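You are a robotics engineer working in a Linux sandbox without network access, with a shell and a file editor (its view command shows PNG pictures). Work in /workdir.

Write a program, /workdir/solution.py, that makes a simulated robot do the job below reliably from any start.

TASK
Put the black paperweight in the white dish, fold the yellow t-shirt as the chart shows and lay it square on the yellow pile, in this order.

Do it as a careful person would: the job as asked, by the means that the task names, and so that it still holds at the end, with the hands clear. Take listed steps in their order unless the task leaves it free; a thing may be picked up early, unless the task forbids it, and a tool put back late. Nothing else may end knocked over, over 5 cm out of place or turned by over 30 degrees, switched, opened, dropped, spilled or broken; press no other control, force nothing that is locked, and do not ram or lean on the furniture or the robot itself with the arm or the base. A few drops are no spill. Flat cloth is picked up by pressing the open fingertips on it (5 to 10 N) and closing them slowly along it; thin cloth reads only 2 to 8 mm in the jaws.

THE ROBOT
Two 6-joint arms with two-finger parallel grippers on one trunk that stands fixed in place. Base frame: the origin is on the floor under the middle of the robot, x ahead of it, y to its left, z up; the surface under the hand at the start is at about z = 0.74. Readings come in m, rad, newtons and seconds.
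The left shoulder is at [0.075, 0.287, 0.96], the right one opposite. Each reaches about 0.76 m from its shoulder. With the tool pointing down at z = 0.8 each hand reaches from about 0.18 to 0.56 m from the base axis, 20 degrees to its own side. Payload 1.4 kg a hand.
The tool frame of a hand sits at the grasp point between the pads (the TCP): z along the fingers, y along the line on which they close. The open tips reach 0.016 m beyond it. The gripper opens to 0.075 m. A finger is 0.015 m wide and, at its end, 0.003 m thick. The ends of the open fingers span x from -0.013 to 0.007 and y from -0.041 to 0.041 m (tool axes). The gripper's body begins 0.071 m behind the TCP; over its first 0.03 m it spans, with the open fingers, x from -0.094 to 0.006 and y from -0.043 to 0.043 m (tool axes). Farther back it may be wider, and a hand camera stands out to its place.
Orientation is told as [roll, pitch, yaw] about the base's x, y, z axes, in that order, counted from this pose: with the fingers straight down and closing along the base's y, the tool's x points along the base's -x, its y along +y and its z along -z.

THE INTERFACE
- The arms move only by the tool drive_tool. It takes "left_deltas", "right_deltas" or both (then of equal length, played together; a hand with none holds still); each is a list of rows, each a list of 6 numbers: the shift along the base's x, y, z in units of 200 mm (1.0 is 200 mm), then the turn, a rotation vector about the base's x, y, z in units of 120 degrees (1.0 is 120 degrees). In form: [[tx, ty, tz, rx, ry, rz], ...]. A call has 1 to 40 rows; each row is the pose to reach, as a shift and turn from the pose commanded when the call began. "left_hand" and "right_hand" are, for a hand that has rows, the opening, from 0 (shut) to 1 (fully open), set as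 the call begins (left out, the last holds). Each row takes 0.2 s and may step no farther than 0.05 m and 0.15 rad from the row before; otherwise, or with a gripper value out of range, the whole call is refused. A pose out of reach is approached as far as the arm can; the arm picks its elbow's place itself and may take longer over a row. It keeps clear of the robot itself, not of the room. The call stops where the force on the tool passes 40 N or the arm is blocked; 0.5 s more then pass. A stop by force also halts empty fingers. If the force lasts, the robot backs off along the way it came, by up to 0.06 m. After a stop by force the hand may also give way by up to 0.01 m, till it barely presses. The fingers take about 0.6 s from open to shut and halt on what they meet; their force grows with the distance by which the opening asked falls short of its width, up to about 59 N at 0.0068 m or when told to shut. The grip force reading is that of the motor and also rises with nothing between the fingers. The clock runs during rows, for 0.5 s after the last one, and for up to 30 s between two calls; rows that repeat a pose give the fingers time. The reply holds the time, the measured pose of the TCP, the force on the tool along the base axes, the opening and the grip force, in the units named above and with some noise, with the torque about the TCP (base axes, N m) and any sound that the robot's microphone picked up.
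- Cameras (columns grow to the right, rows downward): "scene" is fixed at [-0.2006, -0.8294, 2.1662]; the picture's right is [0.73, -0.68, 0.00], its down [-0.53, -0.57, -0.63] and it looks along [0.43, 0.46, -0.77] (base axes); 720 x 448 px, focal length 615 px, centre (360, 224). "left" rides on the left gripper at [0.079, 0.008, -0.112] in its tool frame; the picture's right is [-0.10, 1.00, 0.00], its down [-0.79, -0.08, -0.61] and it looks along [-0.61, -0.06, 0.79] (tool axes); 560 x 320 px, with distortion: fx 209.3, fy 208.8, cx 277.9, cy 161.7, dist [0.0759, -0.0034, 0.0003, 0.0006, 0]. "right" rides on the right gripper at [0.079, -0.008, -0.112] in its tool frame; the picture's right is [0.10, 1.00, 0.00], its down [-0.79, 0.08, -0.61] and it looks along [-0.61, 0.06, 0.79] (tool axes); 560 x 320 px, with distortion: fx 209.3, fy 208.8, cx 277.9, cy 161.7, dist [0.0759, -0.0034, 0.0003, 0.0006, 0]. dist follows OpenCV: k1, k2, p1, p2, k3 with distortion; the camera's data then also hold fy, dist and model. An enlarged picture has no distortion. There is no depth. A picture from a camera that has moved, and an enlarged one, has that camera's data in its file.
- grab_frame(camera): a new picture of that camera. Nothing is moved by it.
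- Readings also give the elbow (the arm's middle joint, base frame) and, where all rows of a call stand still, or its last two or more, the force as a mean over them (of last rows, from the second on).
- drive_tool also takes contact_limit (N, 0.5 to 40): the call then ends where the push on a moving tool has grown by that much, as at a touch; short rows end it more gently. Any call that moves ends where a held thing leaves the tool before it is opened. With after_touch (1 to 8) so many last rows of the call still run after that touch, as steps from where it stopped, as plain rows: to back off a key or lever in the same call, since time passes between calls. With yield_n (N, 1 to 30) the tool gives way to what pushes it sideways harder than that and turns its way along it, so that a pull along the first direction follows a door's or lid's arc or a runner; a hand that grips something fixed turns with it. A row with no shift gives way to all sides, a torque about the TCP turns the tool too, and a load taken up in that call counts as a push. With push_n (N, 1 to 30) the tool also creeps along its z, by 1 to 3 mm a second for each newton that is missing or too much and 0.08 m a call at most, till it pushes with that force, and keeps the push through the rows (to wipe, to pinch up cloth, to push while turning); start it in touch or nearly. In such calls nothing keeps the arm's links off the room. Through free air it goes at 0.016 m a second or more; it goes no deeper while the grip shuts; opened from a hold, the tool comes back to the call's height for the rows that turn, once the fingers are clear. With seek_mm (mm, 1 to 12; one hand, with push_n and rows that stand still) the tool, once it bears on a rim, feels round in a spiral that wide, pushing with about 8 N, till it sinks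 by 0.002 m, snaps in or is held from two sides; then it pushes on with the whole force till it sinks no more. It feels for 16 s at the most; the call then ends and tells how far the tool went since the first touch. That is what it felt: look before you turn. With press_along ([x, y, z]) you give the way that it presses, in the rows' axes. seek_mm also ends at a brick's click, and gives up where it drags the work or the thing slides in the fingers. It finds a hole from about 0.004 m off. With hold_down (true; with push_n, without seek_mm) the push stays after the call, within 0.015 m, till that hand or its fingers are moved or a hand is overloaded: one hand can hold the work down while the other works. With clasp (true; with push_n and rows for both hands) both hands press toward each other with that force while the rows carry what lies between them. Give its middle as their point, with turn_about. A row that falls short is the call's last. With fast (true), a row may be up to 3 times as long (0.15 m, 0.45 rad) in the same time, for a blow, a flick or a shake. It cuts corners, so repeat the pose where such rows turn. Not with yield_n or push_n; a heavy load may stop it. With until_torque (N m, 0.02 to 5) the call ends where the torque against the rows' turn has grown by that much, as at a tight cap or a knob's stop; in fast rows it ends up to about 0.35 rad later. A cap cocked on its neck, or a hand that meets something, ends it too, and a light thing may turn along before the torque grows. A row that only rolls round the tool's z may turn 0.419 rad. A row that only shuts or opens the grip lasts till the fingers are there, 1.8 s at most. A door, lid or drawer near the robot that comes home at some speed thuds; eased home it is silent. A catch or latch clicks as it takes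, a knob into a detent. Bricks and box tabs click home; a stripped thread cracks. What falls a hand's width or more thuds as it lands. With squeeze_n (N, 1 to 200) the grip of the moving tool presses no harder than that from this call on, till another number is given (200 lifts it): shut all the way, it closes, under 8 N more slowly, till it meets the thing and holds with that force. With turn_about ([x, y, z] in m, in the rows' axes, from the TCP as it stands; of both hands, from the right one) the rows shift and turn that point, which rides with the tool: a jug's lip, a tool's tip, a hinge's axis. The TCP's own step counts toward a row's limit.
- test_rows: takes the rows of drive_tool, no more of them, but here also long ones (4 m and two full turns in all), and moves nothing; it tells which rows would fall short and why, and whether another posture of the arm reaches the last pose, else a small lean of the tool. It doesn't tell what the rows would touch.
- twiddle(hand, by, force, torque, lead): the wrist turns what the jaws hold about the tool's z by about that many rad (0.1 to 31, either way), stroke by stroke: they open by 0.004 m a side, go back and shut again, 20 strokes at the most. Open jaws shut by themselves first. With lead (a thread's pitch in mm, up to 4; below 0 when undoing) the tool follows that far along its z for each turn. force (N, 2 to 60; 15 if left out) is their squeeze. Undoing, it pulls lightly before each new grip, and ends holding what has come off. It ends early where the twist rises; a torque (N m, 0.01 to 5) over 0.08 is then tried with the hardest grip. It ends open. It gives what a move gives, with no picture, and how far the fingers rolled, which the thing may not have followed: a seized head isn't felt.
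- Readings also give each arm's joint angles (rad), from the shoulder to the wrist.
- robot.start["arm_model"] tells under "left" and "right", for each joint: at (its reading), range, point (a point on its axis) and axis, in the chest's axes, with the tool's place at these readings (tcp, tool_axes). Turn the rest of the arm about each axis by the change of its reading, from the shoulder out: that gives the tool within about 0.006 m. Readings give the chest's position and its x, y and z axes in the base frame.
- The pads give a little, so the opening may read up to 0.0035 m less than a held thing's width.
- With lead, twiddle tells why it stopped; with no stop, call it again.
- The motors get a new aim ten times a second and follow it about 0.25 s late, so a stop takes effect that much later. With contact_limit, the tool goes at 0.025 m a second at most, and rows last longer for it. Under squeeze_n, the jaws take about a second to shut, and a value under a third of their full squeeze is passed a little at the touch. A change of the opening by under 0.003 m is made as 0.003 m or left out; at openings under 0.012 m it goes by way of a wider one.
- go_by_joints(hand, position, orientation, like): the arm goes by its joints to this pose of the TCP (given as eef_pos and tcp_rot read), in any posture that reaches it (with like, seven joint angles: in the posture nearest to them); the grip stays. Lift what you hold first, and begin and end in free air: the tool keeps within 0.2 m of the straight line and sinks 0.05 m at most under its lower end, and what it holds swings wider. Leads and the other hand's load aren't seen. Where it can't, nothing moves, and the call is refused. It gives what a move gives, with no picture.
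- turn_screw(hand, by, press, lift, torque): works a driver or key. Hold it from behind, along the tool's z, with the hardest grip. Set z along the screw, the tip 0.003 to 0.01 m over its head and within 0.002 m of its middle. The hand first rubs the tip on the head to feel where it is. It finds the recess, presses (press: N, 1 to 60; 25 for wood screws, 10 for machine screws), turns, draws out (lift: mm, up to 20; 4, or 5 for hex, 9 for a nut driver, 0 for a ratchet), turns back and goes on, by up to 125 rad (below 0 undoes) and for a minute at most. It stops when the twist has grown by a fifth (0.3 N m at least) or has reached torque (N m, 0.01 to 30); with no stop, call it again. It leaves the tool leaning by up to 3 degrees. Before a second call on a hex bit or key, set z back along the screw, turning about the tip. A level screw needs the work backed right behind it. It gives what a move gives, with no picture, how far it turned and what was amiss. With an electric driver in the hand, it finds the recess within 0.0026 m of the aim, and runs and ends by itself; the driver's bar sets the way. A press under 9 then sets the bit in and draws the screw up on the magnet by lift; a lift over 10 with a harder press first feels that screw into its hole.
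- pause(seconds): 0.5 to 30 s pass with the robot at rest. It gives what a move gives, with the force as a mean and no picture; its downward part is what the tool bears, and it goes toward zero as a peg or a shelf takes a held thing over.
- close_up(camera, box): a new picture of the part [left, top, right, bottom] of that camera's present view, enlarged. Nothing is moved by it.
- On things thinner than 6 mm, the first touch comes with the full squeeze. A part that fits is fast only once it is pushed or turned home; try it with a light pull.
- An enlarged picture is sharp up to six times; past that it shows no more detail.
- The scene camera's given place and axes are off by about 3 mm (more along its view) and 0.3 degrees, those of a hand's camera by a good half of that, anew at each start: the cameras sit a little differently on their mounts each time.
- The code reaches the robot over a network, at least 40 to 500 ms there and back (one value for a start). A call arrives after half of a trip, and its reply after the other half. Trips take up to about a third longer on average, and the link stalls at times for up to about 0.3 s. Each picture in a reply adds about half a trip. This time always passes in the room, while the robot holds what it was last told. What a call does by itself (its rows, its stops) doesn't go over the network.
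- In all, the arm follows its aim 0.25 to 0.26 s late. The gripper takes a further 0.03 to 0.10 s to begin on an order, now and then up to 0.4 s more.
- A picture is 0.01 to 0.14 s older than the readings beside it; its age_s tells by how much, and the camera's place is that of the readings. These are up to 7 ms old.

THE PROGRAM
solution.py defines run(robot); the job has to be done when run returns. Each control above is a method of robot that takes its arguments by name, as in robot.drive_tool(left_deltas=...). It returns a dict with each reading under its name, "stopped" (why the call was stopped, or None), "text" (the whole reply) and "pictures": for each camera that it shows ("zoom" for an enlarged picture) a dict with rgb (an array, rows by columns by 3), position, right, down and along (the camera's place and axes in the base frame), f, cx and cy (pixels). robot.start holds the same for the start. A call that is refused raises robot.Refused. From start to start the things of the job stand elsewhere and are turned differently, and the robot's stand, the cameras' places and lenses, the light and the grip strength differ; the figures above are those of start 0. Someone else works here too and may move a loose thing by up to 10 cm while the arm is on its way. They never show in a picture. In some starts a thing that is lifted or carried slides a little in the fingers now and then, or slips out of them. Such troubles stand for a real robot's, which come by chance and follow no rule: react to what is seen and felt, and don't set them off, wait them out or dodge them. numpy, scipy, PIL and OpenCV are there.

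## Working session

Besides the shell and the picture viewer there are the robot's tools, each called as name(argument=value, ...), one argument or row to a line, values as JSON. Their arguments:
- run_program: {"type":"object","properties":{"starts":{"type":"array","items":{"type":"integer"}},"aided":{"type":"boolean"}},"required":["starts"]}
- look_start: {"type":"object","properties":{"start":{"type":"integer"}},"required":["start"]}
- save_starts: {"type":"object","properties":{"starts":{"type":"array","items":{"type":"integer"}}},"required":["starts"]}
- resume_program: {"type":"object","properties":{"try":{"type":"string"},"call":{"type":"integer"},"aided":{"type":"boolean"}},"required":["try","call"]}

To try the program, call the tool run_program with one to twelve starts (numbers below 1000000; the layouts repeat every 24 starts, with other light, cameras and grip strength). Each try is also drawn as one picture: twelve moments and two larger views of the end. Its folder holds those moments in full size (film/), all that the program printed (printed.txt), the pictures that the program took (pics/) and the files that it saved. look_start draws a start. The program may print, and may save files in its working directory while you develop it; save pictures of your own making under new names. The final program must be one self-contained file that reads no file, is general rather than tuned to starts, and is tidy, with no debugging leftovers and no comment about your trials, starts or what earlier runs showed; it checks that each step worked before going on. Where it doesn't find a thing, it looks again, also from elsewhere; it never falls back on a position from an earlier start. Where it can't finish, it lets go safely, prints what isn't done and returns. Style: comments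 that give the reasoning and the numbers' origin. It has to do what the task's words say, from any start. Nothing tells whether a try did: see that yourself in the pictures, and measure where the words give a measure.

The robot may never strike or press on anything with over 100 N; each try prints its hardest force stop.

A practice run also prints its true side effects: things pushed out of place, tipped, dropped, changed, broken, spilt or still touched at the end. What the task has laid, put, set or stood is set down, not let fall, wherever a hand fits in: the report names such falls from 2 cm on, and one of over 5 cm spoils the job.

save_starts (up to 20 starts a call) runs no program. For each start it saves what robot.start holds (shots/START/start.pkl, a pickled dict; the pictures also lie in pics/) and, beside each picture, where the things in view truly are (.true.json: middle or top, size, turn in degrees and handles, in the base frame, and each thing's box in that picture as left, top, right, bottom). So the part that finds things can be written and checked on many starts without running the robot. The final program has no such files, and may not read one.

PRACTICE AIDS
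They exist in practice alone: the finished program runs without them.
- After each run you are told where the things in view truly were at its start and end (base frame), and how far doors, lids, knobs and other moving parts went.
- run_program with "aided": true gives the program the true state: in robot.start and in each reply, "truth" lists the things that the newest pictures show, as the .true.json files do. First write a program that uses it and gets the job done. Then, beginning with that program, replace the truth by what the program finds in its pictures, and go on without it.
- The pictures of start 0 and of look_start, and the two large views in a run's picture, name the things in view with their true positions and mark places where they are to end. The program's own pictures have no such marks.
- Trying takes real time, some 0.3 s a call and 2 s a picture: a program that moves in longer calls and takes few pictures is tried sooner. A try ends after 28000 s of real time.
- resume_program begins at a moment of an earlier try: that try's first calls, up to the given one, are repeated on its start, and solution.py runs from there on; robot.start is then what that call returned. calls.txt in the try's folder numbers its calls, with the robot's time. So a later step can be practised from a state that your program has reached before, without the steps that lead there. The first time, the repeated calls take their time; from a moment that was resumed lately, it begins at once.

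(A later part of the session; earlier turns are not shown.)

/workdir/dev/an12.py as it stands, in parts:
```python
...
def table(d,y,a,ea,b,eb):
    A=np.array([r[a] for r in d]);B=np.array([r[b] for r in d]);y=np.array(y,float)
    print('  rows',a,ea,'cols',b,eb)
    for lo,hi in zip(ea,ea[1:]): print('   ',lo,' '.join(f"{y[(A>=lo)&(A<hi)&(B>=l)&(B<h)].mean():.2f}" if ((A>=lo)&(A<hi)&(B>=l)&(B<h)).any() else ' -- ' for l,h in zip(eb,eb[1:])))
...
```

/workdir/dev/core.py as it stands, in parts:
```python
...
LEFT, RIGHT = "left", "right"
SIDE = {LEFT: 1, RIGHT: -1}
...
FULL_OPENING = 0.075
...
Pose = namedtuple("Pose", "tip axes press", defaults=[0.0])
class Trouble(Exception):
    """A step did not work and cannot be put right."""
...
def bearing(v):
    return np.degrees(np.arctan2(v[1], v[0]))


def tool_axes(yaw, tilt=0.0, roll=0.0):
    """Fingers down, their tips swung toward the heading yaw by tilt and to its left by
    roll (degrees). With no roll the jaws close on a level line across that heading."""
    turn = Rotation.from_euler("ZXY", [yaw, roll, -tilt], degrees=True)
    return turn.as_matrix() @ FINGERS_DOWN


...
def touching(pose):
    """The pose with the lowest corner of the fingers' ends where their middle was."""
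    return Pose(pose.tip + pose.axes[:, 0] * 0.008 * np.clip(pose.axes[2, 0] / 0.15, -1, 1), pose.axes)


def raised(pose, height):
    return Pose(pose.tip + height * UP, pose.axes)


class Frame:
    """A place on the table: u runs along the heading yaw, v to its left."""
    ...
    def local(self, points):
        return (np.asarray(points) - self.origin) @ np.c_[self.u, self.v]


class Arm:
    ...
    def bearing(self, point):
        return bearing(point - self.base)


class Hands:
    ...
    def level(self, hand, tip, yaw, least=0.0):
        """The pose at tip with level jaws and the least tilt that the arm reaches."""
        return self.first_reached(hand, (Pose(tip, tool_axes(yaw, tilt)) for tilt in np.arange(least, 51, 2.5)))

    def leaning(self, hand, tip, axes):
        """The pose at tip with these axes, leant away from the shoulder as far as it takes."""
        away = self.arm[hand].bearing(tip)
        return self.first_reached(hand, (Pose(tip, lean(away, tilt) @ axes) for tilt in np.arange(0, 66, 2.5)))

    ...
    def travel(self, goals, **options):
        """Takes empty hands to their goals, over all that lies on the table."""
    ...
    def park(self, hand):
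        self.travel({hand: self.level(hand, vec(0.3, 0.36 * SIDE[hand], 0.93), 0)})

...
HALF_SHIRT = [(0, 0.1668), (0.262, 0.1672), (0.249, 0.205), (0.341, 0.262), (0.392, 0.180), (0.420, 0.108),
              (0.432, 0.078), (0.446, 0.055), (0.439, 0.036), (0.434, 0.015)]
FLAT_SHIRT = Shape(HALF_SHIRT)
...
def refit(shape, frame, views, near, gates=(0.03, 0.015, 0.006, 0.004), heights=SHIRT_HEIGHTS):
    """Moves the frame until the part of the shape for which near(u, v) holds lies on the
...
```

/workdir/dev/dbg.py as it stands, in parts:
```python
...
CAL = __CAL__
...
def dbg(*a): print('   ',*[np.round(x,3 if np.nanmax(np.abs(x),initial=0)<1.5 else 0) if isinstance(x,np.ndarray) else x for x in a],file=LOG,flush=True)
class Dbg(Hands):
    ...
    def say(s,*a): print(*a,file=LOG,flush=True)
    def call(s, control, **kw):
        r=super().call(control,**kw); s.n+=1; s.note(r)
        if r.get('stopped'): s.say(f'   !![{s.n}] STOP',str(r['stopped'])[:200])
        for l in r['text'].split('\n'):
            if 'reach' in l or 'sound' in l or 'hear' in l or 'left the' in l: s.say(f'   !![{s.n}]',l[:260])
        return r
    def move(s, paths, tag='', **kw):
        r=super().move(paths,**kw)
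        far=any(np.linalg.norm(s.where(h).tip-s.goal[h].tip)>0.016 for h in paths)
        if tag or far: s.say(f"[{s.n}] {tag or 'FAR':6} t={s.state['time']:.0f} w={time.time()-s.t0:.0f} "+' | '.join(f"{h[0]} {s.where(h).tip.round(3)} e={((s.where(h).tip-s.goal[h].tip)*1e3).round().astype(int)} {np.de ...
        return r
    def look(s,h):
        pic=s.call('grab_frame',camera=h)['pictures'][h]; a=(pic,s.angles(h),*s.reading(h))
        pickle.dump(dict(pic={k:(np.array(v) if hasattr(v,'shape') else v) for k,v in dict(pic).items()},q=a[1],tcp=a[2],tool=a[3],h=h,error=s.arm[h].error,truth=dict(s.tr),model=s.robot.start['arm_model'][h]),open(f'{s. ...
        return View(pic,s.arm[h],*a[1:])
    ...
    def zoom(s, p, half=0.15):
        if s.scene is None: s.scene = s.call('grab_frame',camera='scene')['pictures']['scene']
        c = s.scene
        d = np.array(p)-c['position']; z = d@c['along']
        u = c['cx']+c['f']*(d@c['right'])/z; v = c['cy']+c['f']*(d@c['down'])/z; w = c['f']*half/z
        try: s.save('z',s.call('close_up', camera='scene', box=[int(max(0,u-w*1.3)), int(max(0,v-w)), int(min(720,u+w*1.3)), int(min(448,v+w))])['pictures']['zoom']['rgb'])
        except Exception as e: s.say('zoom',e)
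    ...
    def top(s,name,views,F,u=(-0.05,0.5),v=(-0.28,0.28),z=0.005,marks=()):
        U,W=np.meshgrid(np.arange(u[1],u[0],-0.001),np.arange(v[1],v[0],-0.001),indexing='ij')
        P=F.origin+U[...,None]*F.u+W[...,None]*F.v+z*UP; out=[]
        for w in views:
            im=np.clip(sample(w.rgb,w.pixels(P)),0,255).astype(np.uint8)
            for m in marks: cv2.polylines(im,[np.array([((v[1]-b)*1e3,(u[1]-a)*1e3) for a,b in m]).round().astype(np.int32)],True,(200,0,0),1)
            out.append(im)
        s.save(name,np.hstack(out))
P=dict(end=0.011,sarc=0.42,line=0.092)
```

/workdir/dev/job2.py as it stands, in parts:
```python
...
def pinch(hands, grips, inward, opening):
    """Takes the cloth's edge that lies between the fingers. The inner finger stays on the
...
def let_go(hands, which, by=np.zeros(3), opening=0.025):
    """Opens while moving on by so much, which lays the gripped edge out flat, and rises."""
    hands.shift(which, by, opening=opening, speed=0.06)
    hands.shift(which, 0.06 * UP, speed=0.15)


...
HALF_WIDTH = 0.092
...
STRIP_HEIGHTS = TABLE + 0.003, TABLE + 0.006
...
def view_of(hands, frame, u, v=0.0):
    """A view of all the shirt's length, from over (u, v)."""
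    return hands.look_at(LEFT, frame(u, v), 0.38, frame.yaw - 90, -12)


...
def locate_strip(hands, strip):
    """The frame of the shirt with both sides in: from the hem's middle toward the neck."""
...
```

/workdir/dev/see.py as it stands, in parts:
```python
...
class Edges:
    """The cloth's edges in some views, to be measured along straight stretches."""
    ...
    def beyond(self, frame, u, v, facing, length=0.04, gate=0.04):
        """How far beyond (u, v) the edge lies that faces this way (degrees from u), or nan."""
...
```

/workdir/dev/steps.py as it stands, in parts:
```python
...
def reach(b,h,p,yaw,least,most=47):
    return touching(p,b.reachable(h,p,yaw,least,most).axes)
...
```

```bash
cd /workdir; cat dev/job2.py dev/dbg.py dev/e22.py dev/build.py dev/late.py dev/grid.py dev/sh.py
```

```text
# ---------------------------------------------------------------------------- handling cloth

def pinch(hands, grips, inward, opening):
    """Takes the cloth's edge that lies between the fingers. The inner finger stays on the
    cloth while the outer one slides in under the edge, so the hand moves inward by half
    the opening. Returns whether all hands hold cloth."""
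    hands.move({h: [raised(grip, 0.05)] for h, grip in grips.items()}, opening=opening)
    grips = hands.come_down(grips, 0.014, tag='low')  #T
    if not grips or hands.move({h: [grip, grip._replace(press=6)] for h, grip in grips.items()}, speed=0.06, tag='press'):  #T
        return False
    for share in 0.5, 1:
        closing = {h: Pose(grip.tip + share * opening / 2 * inward, grip.axes, 6) for h, grip in grips.items()}
        if hands.move(closing, opening=(1 - share) * opening, speed=0.05, squeeze_n=30, rest=2 * (share == 1), tag='pinch'*(share==1)):  #T
            return False
    return holds_cloth(hands, grips)


def holds_cloth(hands, which):
    """Two layers read 0.0014 m and more; empty jaws read under 0.0002 m."""
    return all(hands.opening(hand) > 0.0006 for hand in which)


def let_go(hands, which, by=np.zeros(3), opening=0.025):
    """Opens while moving on by so much, which lays the gripped edge out flat, and rises."""
    hands.shift(which, by, opening=opening, speed=0.06)
    hands.shift(which, 0.06 * UP, speed=0.15)


# ---------------------------------------------------------------------------- sides and sleeves in

# The chart's width is 0.18 m, the pile's 0.179 to 0.189. A fold bulges little past its line.
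HALF_WIDTH = 0.092
CUFF_TOP, CUFF_FOOT = vec(*HALF_SHIRT[3]), vec(*HALF_SHIRT[2])
ALONG_CUFF = unit(CUFF_FOOT - CUFF_TOP)
INTO_SLEEVE = vec(-ALONG_CUFF[1], ALONG_CUFF[0])
CUFF_ANGLE = bearing(-ALONG_CUFF)
STRIP_HEIGHTS = TABLE + 0.003, TABLE + 0.006


def sleeve_hand(hands, shirt, side):
    """The hand with the shorter way to the farther end of the sleeve's path."""
    ends = [shirt(0.31, side * v) for v in (0.235, -0.03)]
    return min(SIDE, key=lambda hand: max(np.linalg.norm(end - hands.arm[hand].base) for end in ends))


def find_sleeve(hands, hand, shirt, side):
    """The frame of a flat shirt whose sleeve lies where this one does."""
    def sleeve(u, v):
        return (side * v > 0.172) | ((side * v > 0) & (u > 0.35))

    target = shirt(0.3, side * 0.19)
    for distance, turn in (0.27, 0), (0.33, 25), (0.33, -25):
        view = hands.look_at(hand, target, distance, hands.arm[hand].bearing(target) + turn)
        frame, share = refit(FLAT_SHIRT, shirt, [view], sleeve)
        dbg('sleeve',hand,round(share,2),(shirt.local(frame(0.31,side*0.23))-[0.31,side*0.23])*1e3,round(frame.yaw-shirt.yaw,1))  #D
        if share > 0.5:
            return frame
    raise Trouble("a sleeve was not found lying flat")


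def cuff_grip(hands, hand, sleeve, side):
    """The place on the cuff (u, v on the left half) and the pose to pinch it. Near the
    cuff's top the pull keeps the shoulder taut; lower down is easier to reach."""
    for along in np.arange(0.035, 0.09, 0.01):
        place = CUFF_TOP + along * ALONG_CUFF + 0.016 * INTO_SLEEVE
        with suppress(OutOfReach):
            pose = hands.level(hand, sleeve(*place * (1, side), 0.001), sleeve.yaw + side * CUFF_ANGLE)
            dbg('along',round(along,3),'tilt',np.degrees(np.arccos(-pose.axes[2,2])).round())  #D
            return place, touching(pose)
    raise OutOfReach("a cuff is out of reach")


def fold_side(hands, shirt, side, line):
    """Draws the sleeve over to its mirror image about the line; the side follows it."""
    hand, mirror, opening = sleeve_hand(hands, shirt, side), vec(1, side), 0.03
    hands.park(LEFT if hand == RIGHT else RIGHT)
    for _ in range(3):
        sleeve = find_sleeve(hands, hand, shirt, side)
        place, grip = cuff_grip(hands, hand, sleeve, side)
        if pinch(hands, {hand: grip}, sleeve(*INTO_SLEEVE * mirror) - sleeve.origin, opening):
            break
        let_go(hands, [hand], opening=opening)
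    else:
        raise Trouble("a cuff could not be pinched")
    place = place + INTO_SLEEVE * opening / 2
    start, radius = shirt.local(sleeve(*place * mirror)) * mirror, place[1] - line
    # The bend takes up 0.005 m. Ending 0.011 m nearer the collar draws the hem's end in as far.
    end = vec(place[0] + P['end'], line - radius + 0.005)
    # The second sleeve lands on the first.
    landing = 0.014 + 0.002 * side
    path = []
    # A low arc peels the side over; a high one would lift the body and drag it along.
    for share, arch, rise in (0.1, 0.3, 0.4), (0.3, 0.6, 0.8), (0.5, 0.68, 1), (0.7, 0.52, 1), (0.9, 0.2, 1), (1, 0, 1):
        tip = shirt(*(start + share * (end - start)) * mirror, 0.001 + P['sarc'] * arch * radius + rise * landing)
        yaw = shirt.yaw + side * CUFF_ANGLE * (1 - 2 * share)
        try:
            path.append(touching(hands.level(hand, tip, yaw)))
        except OutOfReach:
            path.append(touching(hands.leaning(hand, tip, tool_axes(yaw, 30))))
    hands.move({hand: path}, speed=0.12, tag='over')  #T
    let_go(hands, [hand], 0.035 * (shirt(*INTO_SLEEVE * (-1, side)) - shirt.origin))


def view_of(hands, frame, u, v=0.0):
    """A view of all the shirt's length, from over (u, v)."""
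    return hands.look_at(LEFT, frame(u, v), 0.38, frame.yaw - 90, -12)


def collar(u, v):
    return (np.abs(v) < 0.07) & (u > 0.4)


STATIONS = np.array([0.025, 0.07, 0.12, 0.17, 0.22, 0.27, 0.32, 0.37])


def side_edges(edges, frame, side):
    """How far from the middle the folded edge lies at each of the stations."""
    return np.array([0.11 + edges.beyond(frame, u, side * 0.11, side * 90, gate=0.07) for u in STATIONS])


def fold_sides(hands, shirt):
    fold_side(hands, shirt, -1, P['line'])
    hands.park(RIGHT)
    views = [view_of(hands, shirt, 0.22, v) for v in (-0.01, 0.13)]
    shirt, share = refit(FLAT_SHIRT, shirt, views, lambda u, v: v > -0.04)
    right = side_edges(Edges(views[:1], STRIP_HEIGHTS), shirt, -1)
    dbg('right edge',(right*1e3).round(),round(share,2)); hands.draw('a',views[0],shirt)  #D
    fold_side(hands, shirt, 1, P['line'])
    return shirt


def locate_strip(hands, strip):
    """The frame of the shirt with both sides in: from the hem's middle toward the neck."""
    for v in 0, -0.04, 0.04:
        view = view_of(hands, strip, 0.22, v)
        top, share = refit(FLAT_SHIRT, strip, [view], collar)
        edges = Edges([view], STRIP_HEIGHTS)
        left, right = (side_edges(edges, strip, side) for side in (1, -1))
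        seen = np.isfinite(left + right)
        hem = edges.beyond(strip, 0, 0, 180, length=0.12)
        dbg('strip',(left*1e3).round(),(right*1e3).round(),((left+right)*1e3).round(),round(share,2),round(hem,3))  #D
        if share > 0.5 and seen.sum() > 3 and np.isfinite(hem):
            slope, middle = np.polyfit(STATIONS[seen], (left - right)[seen] / 2, 1)
            strip = Frame(*strip(-hem, middle)[:2], strip.yaw + np.degrees(slope))
            dbg('neck',strip.local(top(0.434,0))*1e3); hands.draw('b',view,strip)  #D
            return strip
    raise Trouble("the shirt was not found with its sides folded in")

# ---- development helpers
import time, json, pickle
np.set_printoptions(precision=4, suppress=True, linewidth=190)
KEYS = __KEYS__
CAL = __CAL__
LOG=open('log.txt','a')
def dbg(*a): print('   ',*[np.round(x,3 if np.nanmax(np.abs(x),initial=0)<1.5 else 0) if isinstance(x,np.ndarray) else x for x in a],file=LOG,flush=True)
class Dbg(Hands):
    def __init__(s, robot):
        if CAL: robot.start.setdefault('arm_model',CAL['model']); robot.start.setdefault('chest position',[0,0,0.96])
        super().__init__(robot); s.n=0; s.pics=True; s.t0=time.time(); s.scene=robot.start.get('pictures',{}).get('scene'); s.tr={}; s.note(robot.start)
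        p=np.r_[robot.start['left_eef_pos'],robot.start['right_eef_pos']]
        s.start=min(KEYS,key=lambda k:np.linalg.norm(p-KEYS[k]))
        if CAL:
            s.start=CAL['start']; s.scene=None; json.dump(CAL,open('cal.json','w'))
            for h in SIDE:
                s.arm[h].error=np.array(CAL['error'][h]); p=np.array(s.state[h+'_eef_pos']); r=list(s.state[h+'_tcp_rot'])
                s.start_from_reading(h)
                s.call('go_by_joints',hand=h,position=p.tolist(),orientation=r,like=list(s.state[h+'_joint angles']))
            s.n=0
    def note(s,r):
        for o in r.get('truth',[]):
            if o['name']=='folded yellow t-shirt' and o['centre'][2]<0.76: continue
            s.tr[o['name']]=o
    def say(s,*a): print(*a,file=LOG,flush=True)
    def call(s, control, **kw):
        r=super().call(control,**kw); s.n+=1; s.note(r)
        if r.get('stopped'): s.say(f'   !![{s.n}] STOP',str(r['stopped'])[:200])
        for l in r['text'].split('\n'):
            if 'reach' in l or 'sound' in l or 'hear' in l or 'left the' in l: s.say(f'   !![{s.n}]',l[:260])
        return r
    def move(s, paths, tag='', **kw):
        r=super().move(paths,**kw)
        far=any(np.linalg.norm(s.where(h).tip-s.goal[h].tip)>0.016 for h in paths)
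        if tag or far: s.say(f"[{s.n}] {tag or 'FAR':6} t={s.state['time']:.0f} w={time.time()-s.t0:.0f} "+' | '.join(f"{h[0]} {s.where(h).tip.round(3)} e={((s.where(h).tip-s.goal[h].tip)*1e3).round().astype(int)} {np.degrees(np.linalg.norm(turn_between(s.where(h).axes,s.goal[h].axes))):.0f}d F={np.round(s.state[h+'_wrist_force']).astype(int)} o={s.opening(h)*1e3:.1f}" for h in paths))
        return r
    def look(s,h):
        pic=s.call('grab_frame',camera=h)['pictures'][h]; a=(pic,s.angles(h),*s.reading(h))
        pickle.dump(dict(pic={k:(np.array(v) if hasattr(v,'shape') else v) for k,v in dict(pic).items()},q=a[1],tcp=a[2],tool=a[3],h=h,error=s.arm[h].error,truth=dict(s.tr),model=s.robot.start['arm_model'][h]),open(f'{s.n:03d}_{h}.pkl','wb'))
        return View(pic,s.arm[h],*a[1:])
    def surveyed(s,S,n):
        json.dump(dict(model=s.robot.start['arm_model'],error={h:s.arm[h].error.tolist() for h in SIDE},S=[*S.origin[:2],S.yaw]),open('cal.json','w'))
        if 'yellow t-shirt' in s.tr: T=s.true_shirt(); s.say('shirt',np.r_[(S.origin-T.origin)[:2]*1e3,S.yaw-T.yaw].round(1),n)
    def things(s):
        if s.tr: s.say('    T',*[np.round(s.tr[n]['centre'],3) if n in s.tr else None for n in ('black paperweight','white dish','folded yellow t-shirt')])
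    def mark(s,name,F):
        s.say(f'MARK {name} call {s.n}'); c=json.load(open('cal.json')); c[name]=[*F.origin[:2],F.yaw]; json.dump(c,open('cal.json','w'))
    def zoom(s, p, half=0.15):
        if s.scene is None: s.scene = s.call('grab_frame',camera='scene')['pictures']['scene']
        c = s.scene
        d = np.array(p)-c['position']; z = d@c['along']
        u = c['cx']+c['f']*(d@c['right'])/z; v = c['cy']+c['f']*(d@c['down'])/z; w = c['f']*half/z
        try: s.save('z',s.call('close_up', camera='scene', box=[int(max(0,u-w*1.3)), int(max(0,v-w)), int(min(720,u+w*1.3)), int(min(448,v+w))])['pictures']['zoom']['rgb'])
        except Exception as e: s.say('zoom',e)
    def tips(s,h,name=None):
        p=s.call('close_up',camera=h,box=[170,60,390,200])['pictures']['zoom']
        if name: s.save(name,p['rgb'])
    def save(s,name,rgb): cv2.imwrite(f'{s.n:03d}_{name}.png',np.clip(rgb*min(2.5,max(1,215/np.percentile(rgb,97))),0,255).astype(np.uint8)[...,::-1])
    def true_shirt(s):
        c=np.array(s.tr['yellow t-shirt']['own_corners']); o=(c[0]+c[1])/2; return Frame(o[0],o[1],bearing((c[2]+c[3])/2-o))
    def draw(s,name,w,S): s.top(name,[w],S,marks=[[(0,0.091),(0.43,0.091),(0.43,-0.091),(0,-0.091)]],u=(-0.03,0.47),v=(-0.125,0.125))
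    def top(s,name,views,F,u=(-0.05,0.5),v=(-0.28,0.28),z=0.005,marks=()):
        U,W=np.meshgrid(np.arange(u[1],u[0],-0.001),np.arange(v[1],v[0],-0.001),indexing='ij')
        P=F.origin+U[...,None]*F.u+W[...,None]*F.v+z*UP; out=[]
        for w in views:
            im=np.clip(sample(w.rgb,w.pixels(P)),0,255).astype(np.uint8)
            for m in marks: cv2.polylines(im,[np.array([((v[1]-b)*1e3,(u[1]-a)*1e3) for a,b in m]).round().astype(np.int32)],True,(200,0,0),1)
            out.append(im)
        s.save(name,np.hstack(out))
P=dict(end=0.011,sarc=0.42,line=0.092)

def main(robot):
    b=Dbg(robot); S=survey(b); b.park(LEFT); put_weight_in_dish(b); b.things(); b.mark('shirt',S)
    S=fold_sides(b,S); S=locate_strip(b,S); b.mark('strip',S)
import sys,glob,pickle,os,json
K={}
for d in glob.glob('/workdir/shots/*/start.pkl'):
    st=pickle.load(open(d,'rb')); K[int(d.split('/')[-2])]=list(st['left_eef_pos'])+list(st['right_eef_pos'])
names=[a for a in sys.argv[1:] if not a.startswith('@')]; cal=[a[1:] for a in sys.argv[1:] if a.startswith('@')]
C=dict(json.load(open(f'/workdir/runs/{cal[0]}/cal.json')),start=int(cal[0].split('start')[1])) if cal else None
s=''.join(open(f'/workdir/dev/{n}.py').read() for n in names).replace('__KEYS__',repr(K)).replace('__CAL__',repr(C))
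if 'def main(' in s: s+='''
def run(robot):
    try: main(robot)
    except Exception:
        import traceback; open('log.txt','a').write('CRASH '+traceback.format_exc())
'''
compile(s,'solution.py','exec'); open('/workdir/solution.py','w').write(s)

def tshirt(b):
    b.call('grab_frame',camera='scene'); return b.tr['yellow t-shirt']
def side_grip(b,h,p,yaw,tilt):
    return b.stretched(h,p,tool_axes(yaw,tilt))
def hem_fold(b,hands,spread,height=0.21):
    t=tshirt(b); c=np.array(t['own_corners']); N=np.array(t['neck']); H=(c[0]+c[1])/2
    S=Frame(H[0],H[1],bearing(N-H)); op=0.032; b.say('strip',S.origin,S.yaw,np.linalg.norm((N-H)[:2]))
    def pose(h,F,u,z):
        p=F(u,SIDE[h]*spread,z); return side_grip(b,h,p,F.yaw-SIDE[h]*90,35 if spread else 0)
    g={h:touching(S(0.016,SIDE[h]*spread,0.003),pose(h,S,0.016,0.003).axes) for h in hands}
    b.move({h:up(p,0.07) for h,p in g.items()},opening=op,tag='hover')
    pinch(b,g,op,{h:S.u*op/2 for h in hands})
    L=Frame(0.25,S.origin[1]-0.11,S.yaw+15)
    b.move({h:[pose(h,S,0.03,0.03),pose(h,Frame(0.26,S.origin[1]-0.09,S.yaw+10),0,0.12),pose(h,L,0,height)] for h in hands},speed=0.12,tag='lifted')
    b.zoom(S(0.15,0,0.08),0.22)
    t=tshirt(b); N=np.array(t['neck']); b.say('neck',N)
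    E=Frame(N[0],N[1],bearing(N-L.origin))
    b.move({h:[pose(h,E,-0.21,0.2),pose(h,E,-0.13,0.125)] for h in hands},speed=0.12,tag='mid')
    b.zoom(S(0.15,0,0.08),0.22)
    b.move({h:[pose(h,E,-0.07,0.06),pose(h,E,-0.035,0.028)] for h in hands},speed=0.1,tag='end')
    b.move({h:pose(h,E,0.0,0.026) for h in hands},opening=0.025,speed=0.06)
    b.move({h:pose(h,E,0.0,0.09) for h in hands})
    b.zoom(E(-0.1,0),0.17); state(b)
    return E
def watch(b,p):
    q=vec(np.clip(p[0],0.3,0.48),max(p[1]+0.27,0.05),0.9)
    b.move({LEFT:b.reachable(LEFT,q,bearing(p-q),25)},opening=0.075,speed=0.3)
def snap(b,name,p=None,h=LEFT,half=0.17):
    p=b.aim_at if p is None else p
    tip,tool=b.where(h)[:2]; c=tip+tool@vec(0.082,0.008*SIDE[h],-0.128); d=tool.T@(p-c); sg=SIDE[h]
    R=np.array([[-0.10*sg,1,0],[-0.79,-0.08*sg,-0.61],[-0.61,-0.06*sg,0.79]]); d=R@d; u,v,w=278+209*d[0]/d[2],162+209*d[1]/d[2],209*half/d[2]
    b.save(name,b.call('close_up',camera=h,box=[int(max(0,u-w)),int(max(0,v-w*4/7)),int(min(560,u+w)),int(min(320,v+w*4/7))])['pictures']['zoom']['rgb'][::-1,::-1])
def side_cam(b,Q):
    b.aim_at=Q(0,0,0.07); b.move({LEFT:b.reachable(LEFT,Q(0.0,0.26,0.012),-92,44)},opening=0.075,speed=0.3)
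def turn_over(b,E):
    t=tshirt(b); N=np.array(t['neck']); E=Frame(N[0],N[1],E.yaw); op=0.04
    pile=b.tr['folded yellow t-shirt']; C=np.array(pile['centre']); Q=Frame(C[0],C[1],pile['yaw']+90); b.say(pile)
    b.move({LEFT:b.reachable(LEFT,vec(0.35,0.4,0.92),-30)},speed=0.3)
    g=b.stretched(RIGHT,E(-0.014,0,0.002),tool_axes(E.yaw+90)); g=touching(g.tip,g.axes); b.say('reach',b.arm[RIGHT].reaches(g),np.degrees(np.arccos(-g.axes[2,2])))
    b.move({RIGHT:up(g,0.07)},opening=op,tag='hover')
    b.move({RIGHT:up(g,0.03)})
    pinch(b,{RIGHT:g},op,{RIGHT:-E.u*op/2})
    def pose(p,yaw): return side_grip(b,RIGHT,p,yaw,0)
    b.move({RIGHT:[pose(E(-0.05,0,0.06),E.yaw+90),pose(E(-0.13,0,0.17),E.yaw+90),pose(E(-0.18,-0.05,0.25),E.yaw+90)]},speed=0.12,tag='hang')
    b.zoom(E(-0.15,0,0.12),0.2); snap(b,'hang')
    T=0.042
    b.move({RIGHT:[pose((E(-0.18,-0.05,0.27)+Q(-0.1,0,0.27))/2,0),pose(Q(-0.10,0,T+0.225),Q.yaw-90)]},speed=0.2,rest=2,tag='turned')
    watch(b,C); b.zoom(Q(0,0,0.15),0.22); snap(b,'turned')
    b.move({RIGHT:[pose(Q(-0.10,0,T+0.19),Q.yaw-90),pose(Q(-0.02,0,T+0.12),Q.yaw-90)]},speed=0.1,tag='mid')
    b.zoom(Q(0,0,0.1),0.2); snap(b,'mid')
    b.move({RIGHT:[pose(Q(0.05,0,T+0.06),Q.yaw-90),pose(Q(0.085,0,T+0.022),Q.yaw-90)]},speed=0.1,tag='end')
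    snap(b,'end')
    b.move({RIGHT:pose(Q(0.12,0,T+0.02),Q.yaw-90)},opening=0.03,speed=0.06)
    b.move({RIGHT:pose(Q(0.125,0,T+0.1),Q.yaw-90)}); snap(b,'free')
    b.move({RIGHT:b.reachable(RIGHT,Q(0.0,0,0.25),0)},opening=0.075,rest=1)
    b.top('pile',[b.look(RIGHT)],Q,u=(-0.18,0.18),v=(-0.16,0.16),z=0.055,marks=[[(-.1145,-.0945),(-.1145,.0945),(.1145,.0945),(.1145,-.0945)]]); b.zoom(Q(0,0,0.05),0.15); state(b)
def package_frame(b):
    t=tshirt(b); c=np.array(t['corners']); N=np.array(t['neck']); d=np.linalg.norm((c-N)[:,:2],axis=1); o=np.argsort(d)
    near=c[o[2:]].mean(0); far=c[o[:2]].mean(0); return Frame(near[0],near[1],bearing(far-near))
def pile_frame(b):
    pile=b.tr['folded yellow t-shirt']; C=np.array(pile['centre']); return Frame(C[0],C[1],pile['yaw']+90)
def final_look(b,Q):
    b.move({RIGHT:b.reachable(RIGHT,Q(-0.03,0,0.22),0)},opening=0.075,rest=1)
    b.top('pile',[b.look(RIGHT)],Q,u=(-0.18,0.18),v=(-0.16,0.16),z=0.065,marks=[[(-.1145,-.0945),(-.1145,.0945),(.1145,.0945),(.1145,-.0945)]])
    b.move({RIGHT:b.reachable(RIGHT,vec(0.4,0.02,0.9),30),LEFT:b.reachable(LEFT,vec(0.35,0.35,0.92),-30)},speed=0.3); b.zoom(Q(0,0,0.05),0.12); state(b)
def turn_fold(b,op=0.045,centre=0.016,roll=0,force=6):
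    F=package_frame(b); Q=pile_frame(b); b.say('F',F.origin,F.yaw,'Q',Q.origin,Q.yaw)
    b.move({LEFT:b.reachable(LEFT,vec(0.35,0.4,0.92),-30),RIGHT:b.stretched(RIGHT,F(centre,0,0.1),tool_axes(F.yaw+90))},speed=0.3,opening=op)
    g=b.stretched(RIGHT,F(centre,0,0.003),tool_axes(F.yaw+90))
    b.move({RIGHT:up(g,0.04)})
    pinch(b,{RIGHT:g},op,{RIGHT:F.u*op/2},force)
    def pose(p,yaw,roll=0): return b.stretched(RIGHT,p,tool_axes(yaw,0,roll))
    b.move({RIGHT:[pose(F(0.06,0,0.06),F.yaw+90),pose(F(0.1,0,0.16),F.yaw+90),pose(F(0.12,-0.03,0.27),F.yaw+90)]},speed=0.12,tag='hang')
    b.zoom(F(0.1,0,0.15),0.2)
    T=0.042
    b.move({RIGHT:[pose((F(0.12,-0.03,0.29)+Q(0.15,0,0.29))/2,0),pose(Q(0.19,0,T+0.23),Q.yaw-90)]},speed=0.2,rest=2,tag='turned')
    side_cam(b,Q)
    b.move({RIGHT:[pose(Q(0.19,0,T+0.19),Q.yaw-90),pose(Q(0.11,0,T+0.18),Q.yaw-90)]},speed=0.1,tag='mid'); snap(b,'a')
    b.move({RIGHT:[pose(Q(0.04,0,T+0.155),Q.yaw-90)]},speed=0.1,tag='mid'); snap(b,'b')
    b.move({RIGHT:[pose(Q(-0.02,0,T+0.115),Q.yaw-90)]},speed=0.1,tag='mid')
    b.zoom(Q(0,0,0.1),0.2); snap(b,'c')
    b.move({RIGHT:[pose(Q(-0.07,0,T+0.065),Q.yaw-90,-roll/2),pose(Q(-0.095,0,T+0.028),Q.yaw-90,-roll)]},speed=0.1,tag='end')
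    snap(b,'end')
    b.move({RIGHT:pose(Q(-0.11,0,T+0.023),Q.yaw-90,-roll)},opening=0.04,speed=0.06)
    b.move({RIGHT:pose(Q(-0.11,0,T+0.1),Q.yaw-90,-roll)}); snap(b,'free')
    final_look(b,Q)
import sys,glob,cv2,numpy as np,os
# usage: grid.py run 'pattern' height [starts...]  : one row per start
run,pat,H=sys.argv[1],sys.argv[2].split(','),int(sys.argv[3]); W=1900
ds=[f'/workdir/runs/{run}_start{s}' for s in sys.argv[4:]] or sorted(glob.glob(f'/workdir/runs/{run}_*'))
ims=[]
for d in ds:
    for f in sorted(sum((glob.glob(d+'/'+p) for p in pat),[])):
        im=cv2.imread(f); s=H/im.shape[0]; im=cv2.resize(im,None,fx=s,fy=s,interpolation=cv2.INTER_AREA)[:H]
        t=d.split('start')[-1]+':'+os.path.basename(f)[:-4]
        cv2.putText(im,t,(3,14),0,0.5,(255,255,255),3);cv2.putText(im,t,(3,14),0,0.5,(0,0,200),1); ims.append(im)
rows=[];cur=[]
for im in ims:
    if sum(i.shape[1] for i in cur)+im.shape[1]>W: rows.append(cur);cur=[]
    cur.append(im)
rows.append(cur); w=max(sum(i.shape[1] for i in r) for r in rows); out=np.zeros((H*len(rows),w,3),np.uint8)
for k,r in enumerate(rows):
    x=0
    for im in r: out[k*H:k*H+im.shape[0],x:x+im.shape[1]]=im; x+=im.shape[1]
cv2.imwrite('/tmp/sheet.png',out); print(out.shape,len(ims))
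import cv2,glob,numpy as np,sys
# usage: sh.py rundir height pat1,pat2 [slice]
d='/workdir/runs/'+sys.argv[1]; H=int(sys.argv[2]); fs=sum((sorted(glob.glob(d+'/'+p)) for p in sys.argv[3].split(',')),[])
if len(sys.argv)>4: fs=eval('fs['+sys.argv[4]+']')
rows=[[]]
for f in fs:
    im=cv2.imread(f); im=cv2.resize(im,(im.shape[1]*H//im.shape[0],H),interpolation=cv2.INTER_AREA if H<im.shape[0] else cv2.INTER_CUBIC)
    cv2.putText(im,f.split('/')[-1][:-4],(3,14),0,0.5,(0,0,220),1)
    if sum(i.shape[1] for i in rows[-1])+im.shape[1]>1700: rows.append([])
    rows[-1].append(im)
rows=[np.hstack(r) for r in rows]; w=max(r.shape[1] for r in rows)
cv2.imwrite('/tmp/sheet.png',np.vstack([np.pad(r,((0,0),(0,w-r.shape[1]),(0,0))) for r in rows]))
```

```bash
cd /workdir; cat > dev/job3.py <<'EOF'


# ---------------------------------------------------------------------------- hem up to collar

NECK = HALF_SHIRT[-1][0]
# Nearer than this to the robot's stand, the wrists do not fit in over the hem.
HEM_PLACE = 0.226
# The hands hold the hem 0.02 m from its corners, leaning apart so that their bodies clear.
HEM_SPREAD, HEM_TILT = 0.07, 25


def make_room_at_hem(hands, strip):
    """Slides the shirt forward by its neck till the hem is clear of the robot's stand."""
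    for _ in range(3):
        way = HEM_PLACE - strip.origin[0]
        if way < 0.008:
            return strip
        end = strip(0.41 + way, 0, 0.002)
        pose = hands.level(LEFT, end, (hands.arm[LEFT].bearing(end) + strip.yaw) / 2)
        slide(hands, {LEFT: touching(pose)}, way * strip.u)
        strip = locate_strip(hands, Frame(*strip(way, 0)[:2], strip.yaw))
    raise Trouble("the hem is too near the robot to be taken")


def hem_poses(hands, frame, u, height):
    return {hand: touching(hands.leaning(hand, frame(u, side * HEM_SPREAD, height),
                                         tool_axes(frame.yaw - side * 90, HEM_TILT)))
            for hand, side in SIDE.items()}


def take_hem(hands, strip, opening):
    """Pinches the hem near both corners, each hand going by what its own camera sees."""
    hands.travel(hem_poses(hands, strip, 0.03, 0.1), opening=FULL_OPENING, rest=2)
    grips = {}
    for hand, side in SIDE.items():
        view = hands.look(hand)
        edges = Edges([view], STRIP_HEIGHTS)
        hem = -np.nan_to_num(edges.beyond(strip, 0, side * 0.06, 180, gate=0.03))
        wider = np.nan_to_num(edges.beyond(strip, 0.04, side * HALF_WIDTH, side * 90, gate=0.03))
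        dbg('hem',hand,round(hem,3),round(wider,3)); hands.top('hem',[view],strip,u=(-0.05,0.15),v=(-0.13,0.13),marks=[[(0,0.092),(0.43,0.092),(0.43,-0.092),(0,-0.092)]])  #D
        place = strip(hem + opening / 2, side * (HEM_SPREAD + np.clip(wider, -0.004, 0.01)), 0.002)
        grips[hand] = touching(hands.level(hand, place, strip.yaw - side * 90, HEM_TILT))
    return pinch(hands, grips, strip.u, opening)


def fold_hem(hands, strip):
    opening = 0.032
    for _ in range(3):
        if take_hem(hands, strip, opening):
            break
        let_go(hands, SIDE, -0.02 * strip.u, opening)
        hands.park(RIGHT)
        strip = locate_strip(hands, strip)
    else:
        raise Trouble("the hem could not be pinched")

    def carry(frame, waypoints):
        poses = [hem_poses(hands, frame, u, height) for u, height in waypoints]
        hands.move({hand: [pose[hand] for pose in poses] for hand in SIDE}, speed=0.12, rest=1, tag='hem')  #T

    # Lifting the hem draws the shirt nearer, which brings the collar into reach.
    under = 0.26 - strip.origin[0]
    carry(strip, [(opening, 0.03), (under, 0.12), (under, P['hh'])])
    hands.zoom(strip(0.15,0,0.08),0.22); hands.shirt()  #D
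    strip = Frame(*strip(under - opening - P['hh'] + 0.03, 0)[:2], strip.yaw)
    for waypoints in [(0.234, 0.17), (0.31, 0.105)], [(0.37, 0.055)]:
        carry(strip, waypoints)
        views = [hands.look(hand) for hand in SIDE]
        for w in views: f,s=refit(FLAT_SHIRT, strip, [w], collar); dbg('collar',w.arm.name,strip.local(f(NECK,0))*1e3,round(f.yaw-strip.yaw,1),round(s,2))  #D
        seen, share = refit(FLAT_SHIRT, strip, views, collar)
        hands.top('col',views,seen,u=(0.3,0.5),v=(-0.13,0.13),marks=[FLAT_SHIRT.corners]); dbg('neck',seen(NECK,0),round(share,2)); hands.shirt()  #D
        if share > 0.4:
            strip = Frame(*(seen(NECK, 0) - NECK * strip.u)[:2], strip.yaw)
    carry(strip, [(P['hend'], 0.022)])
    let_go(hands, SIDE, 0.035 * strip.u)
    return strip
EOF
python3 - <<'EOF'
import re
s=open('/workdir/dev/job2.py').read()
s=s.replace('''

# ---------------------------------------------------------------------------- sides and sleeves in
''','''

def slide(hands, ends, by):
    """Moves the shirt by so much, under fingertips that press on it and end at these poses."""
    starts = {hand: Pose(end.tip - by, end.axes) for hand, end in ends.items()}
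    hands.travel({hand: raised(start, 0.05) for hand, start in starts.items()}, opening=FULL_OPENING)
    hands.move({hand: [starts[hand], starts[hand]._replace(press=P['sp']), end._replace(press=P['sp']), end, raised(end, 0.05)]
                for hand, end in ends.items()}, speed=0.06, tag='slid')  #T


# ---------------------------------------------------------------------------- sides and sleeves in
''')
s=s.replace('''def fold_sides(hands, shirt):
''','''def draw_nearer(hands, shirt):
    """Draws a shirt that lies far off toward the robot by its hem: at the end of its reach
    a hand leans so much that its camera comes down to the table."""
    way = shirt.origin[0] - HEM_PLACE
    if way < 0.012:
        return shirt
    shirt = Frame(*shirt(-way, 0)[:2], shirt.yaw)
    slide(hands, {hand: touching(hands.level(hand, shirt(0.045, side * 0.125, 0.002), shirt.yaw - side * 60, 10))
                  for hand, side in SIDE.items()}, -way * shirt.u)
    hands.park(RIGHT)
    views = [view_of(hands, shirt, 0.22, v) for v in (-0.05, 0.13)]
    new, share = refit(FLAT_SHIRT, shirt, views, everywhere)
    dbg('nearer',shirt.local(new.origin)*1e3,round(new.yaw-shirt.yaw,1),round(share,2)); hands.top('near',views,new,marks=[FLAT_SHIRT.corners]); hands.shirt()  #D
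    return new


def fold_sides(hands, shirt):
''')
open('/workdir/dev/job2.py','w').write(s)
s=open('/workdir/dev/dbg.py').read()
s=s.replace("    def mark(s","""    def shirt(s):
        if not s.robot.start.get('truth'): return
        s.call('grab_frame',camera='scene'); t=s.tr['yellow t-shirt']
        s.say('    TS neck',np.round(t['neck'],3),'own',np.round(t['own_corners'],3)[:,:2].tolist(),'top',t['top_z'])
    def mark(s""")
s=s.replace("P=dict(end=0.011,sarc=0.42,line=0.092)","P=dict(end=0.011,sarc=0.42,line=0.092,sp=4,hh=0.19,hend=0.415)")
open('/workdir/dev/dbg.py','w').write(s)
EOF
cat > dev/e23.py <<'EOF'

def main(robot):
    b=Dbg(robot); S=Frame(*CAL['strip']); S=make_room_at_hem(b,S); b.shirt(); b.mark('strip',S)
    S=fold_hem(b,S); b.shirt(); b.park(RIGHT); w=view_of(b,S,0.33); b.top('pk',[w],S,u=(0.17,0.49),v=(-0.14,0.14),z=0.01); b.mark('pack',S); b.zoom(S(0.33,0),0.17)
EOF
python3 dev/build.py core see dbg job1 job2 job3 e23 @033_start7; cat runs/033_start7/log.txt | tail -5
```

```text
[58] pinch  t=101 w=188 l [0.493 0.265 0.742] e=[-11   6   1] 2d F=[-3  2  7] o=3.5
[59] over   t=105 w=214 l [0.532 0.015 0.759] e=[-4  3  0] 1d F=[-5  3  1] o=3.5
    strip [83. 81. 81. 83. 82. 82. 84. 85.] [ 96.  96.  96.  95.  95.  98. 101. 104.] [179. 178. 178. 177. 177. 180. 185. 189.] 1.0 -0.004
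    neck [430.   4.]
MARK strip call 63
```

resume_program(
  try="033_start7",
  call=63,
  aided=true,
)

```text
start 7: the program ran to its end; ended at 164 s after 35 calls; force stops 0; side effects: none; picture: runs/034_start7/film.png
truly, at the start (base frame, m): black paperweight middle [0.301, -0.292, 0.794], turned -91.0 degrees; tee dish top [0.532, -0.391, 0.744], turned -77.0 degrees; yellow t-shirt middle [0.406, 0.029, 0.742], its own corners (two of the hem, then the upper outer ends) [[0.179, -0.143, 0.742], [0.17, 0.189, 0.742], [0.514, 0.284, 0.743], [0.527, -0.22, 0.743]], the middle of its top edge [0.609, 0.034, 0.742], 100% lying open; folded yellow t-shirt middle [0.319, -0.296, 0.771], turned -90.0 degrees; folded yellow t-shirt middle [0.317, -0.293, 0.75], turned -93.0 degrees; white dish middle [0.532, -0.391, 0.748], turned -77.0 degrees
truly, at the end (base frame, m): black paperweight middle [0.524, -0.39, 0.756], turned -104.0 degrees; tee dish top [0.532, -0.391, 0.744], turned -77.0 degrees; yellow t-shirt middle [0.452, 0.021, 0.753], its own corners (two of the hem, then the upper outer ends) [[0.509, -0.024, 0.776], [0.493, 0.07, 0.773], [0.516, -0.031, 0.752], [0.505, 0.062, 0.754]], the middle of its top edge [0.585, 0.031, 0.742], 30% lying open; folded yellow t-shirt middle [0.319, -0.296, 0.771], turned -90.0 degrees; folded yellow t-shirt middle [0.317, -0.293, 0.75], turned -93.0 degrees; white dish middle [0.532, -0.391, 0.748], turned -77.0 degrees
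```

```bash
cd /workdir; cat runs/034_start7/log.txt; python3 dev/sh.py 034_start7 330 '0*.png'
```

```text
[2] slid   t=123 w=46 l [0.639 0.042 0.789] e=[-2  0 -8] 1d F=[ 2 -1 -2] o=74.9
    strip [81. 80. 82. 83. 82. 83. 86. nan] [ 96.  97.  97.  96.  98.  99. 102. 105.] [177. 177. 179. 179. 180. 183. 187.  nan] 1.0 0.002
    neck [436.   2.]
    TS neck [0.653 0.04  0.742] own [[0.23, -0.054], [0.229, 0.06], [0.58, -0.023], [0.572, 0.068]] top 0.767
MARK strip call 5
    hem left -0.002 0.0
    hem right -0.0 0.0
[10] low    t=137 w=71 l [0.227 0.079 0.754] e=[-6 11 -6] 3d F=[1 0 2] o=32.0 | r [ 0.239 -0.063  0.756] e=[-6 -6 -4] 2d F=[1 1 1] o=31.6
[11] press  t=138 w=93 l [0.24  0.061 0.746] e=[0 4 1] 1d F=[-2  3 14] o=32.0 | r [ 0.249 -0.054  0.748] e=[-2 -3  3] 1d F=[-2  0 13] o=31.6
[13] pinch  t=142 w=150 l [0.254 0.057 0.747] e=[-2  0  2] 1d F=[-3  3 14] o=3.1 | r [ 0.263 -0.052  0.748] e=[-5 -1  3] 2d F=[-3 -3 13] o=3.5
[14] hem    t=145 w=195 l [0.257 0.069 0.935] e=[2 0 2] 1d F=[ 0 -1 -2] o=3.1 | r [ 0.263 -0.055  0.936] e=[-2  1  2] 1d F=[-1  1 -2] o=3.5
    TS neck [0.572 0.034 0.742] own [[0.255, -0.047], [0.248, 0.049], [0.499, -0.029], [0.491, 0.063]] top 0.952
[18] hem    t=148 w=248 l [0.37  0.08  0.846] e=[-3  1 -3] 1d F=[-3  1  0] o=3.1 | r [ 0.378 -0.048  0.847] e=[-4 -1 -2] 1d F=[-4 -1 -1] o=3.5
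    collar left [434.   0.] 0.0 0.0
    collar right [434.   0.] 0.0 0.0
    neck [0.501 0.025 0.74 ] 0.0
    TS neck [0.572 0.034 0.742] own [[0.372, -0.04], [0.363, 0.059], [0.499, -0.029], [0.491, 0.063]] top 0.865
[22] hem    t=151 w=289 l [0.429 0.084 0.797] e=[-4  1 -1] 1d F=[-3  0  0] o=3.1 | r [ 0.439 -0.043  0.796] e=[-3 -1 -2] 0d F=[-3 -1 -1] o=3.5
    collar left [434.   0.] 0.0 0.0
    collar right [434.   0.] 0.0 0.0
    neck [0.501 0.025 0.74 ] 0.0
    TS neck [0.572 0.034 0.742] own [[0.434, -0.036], [0.422, 0.062], [0.499, -0.029], [0.491, 0.063]] top 0.815
[26] hem    t=153 w=332 l [0.473 0.086 0.763] e=[-4 -1 -2] 0d F=[-5  1  0] o=3.1 | r [ 0.486 -0.037  0.767] e=[-1  2  2] 0d F=[-5 -2  0] o=3.5
    TS neck [0.585 0.031 0.742] own [[0.509, -0.024], [0.493, 0.07], [0.516, -0.031], [0.505, 0.062]] top 0.788
MARK pack call 32
```

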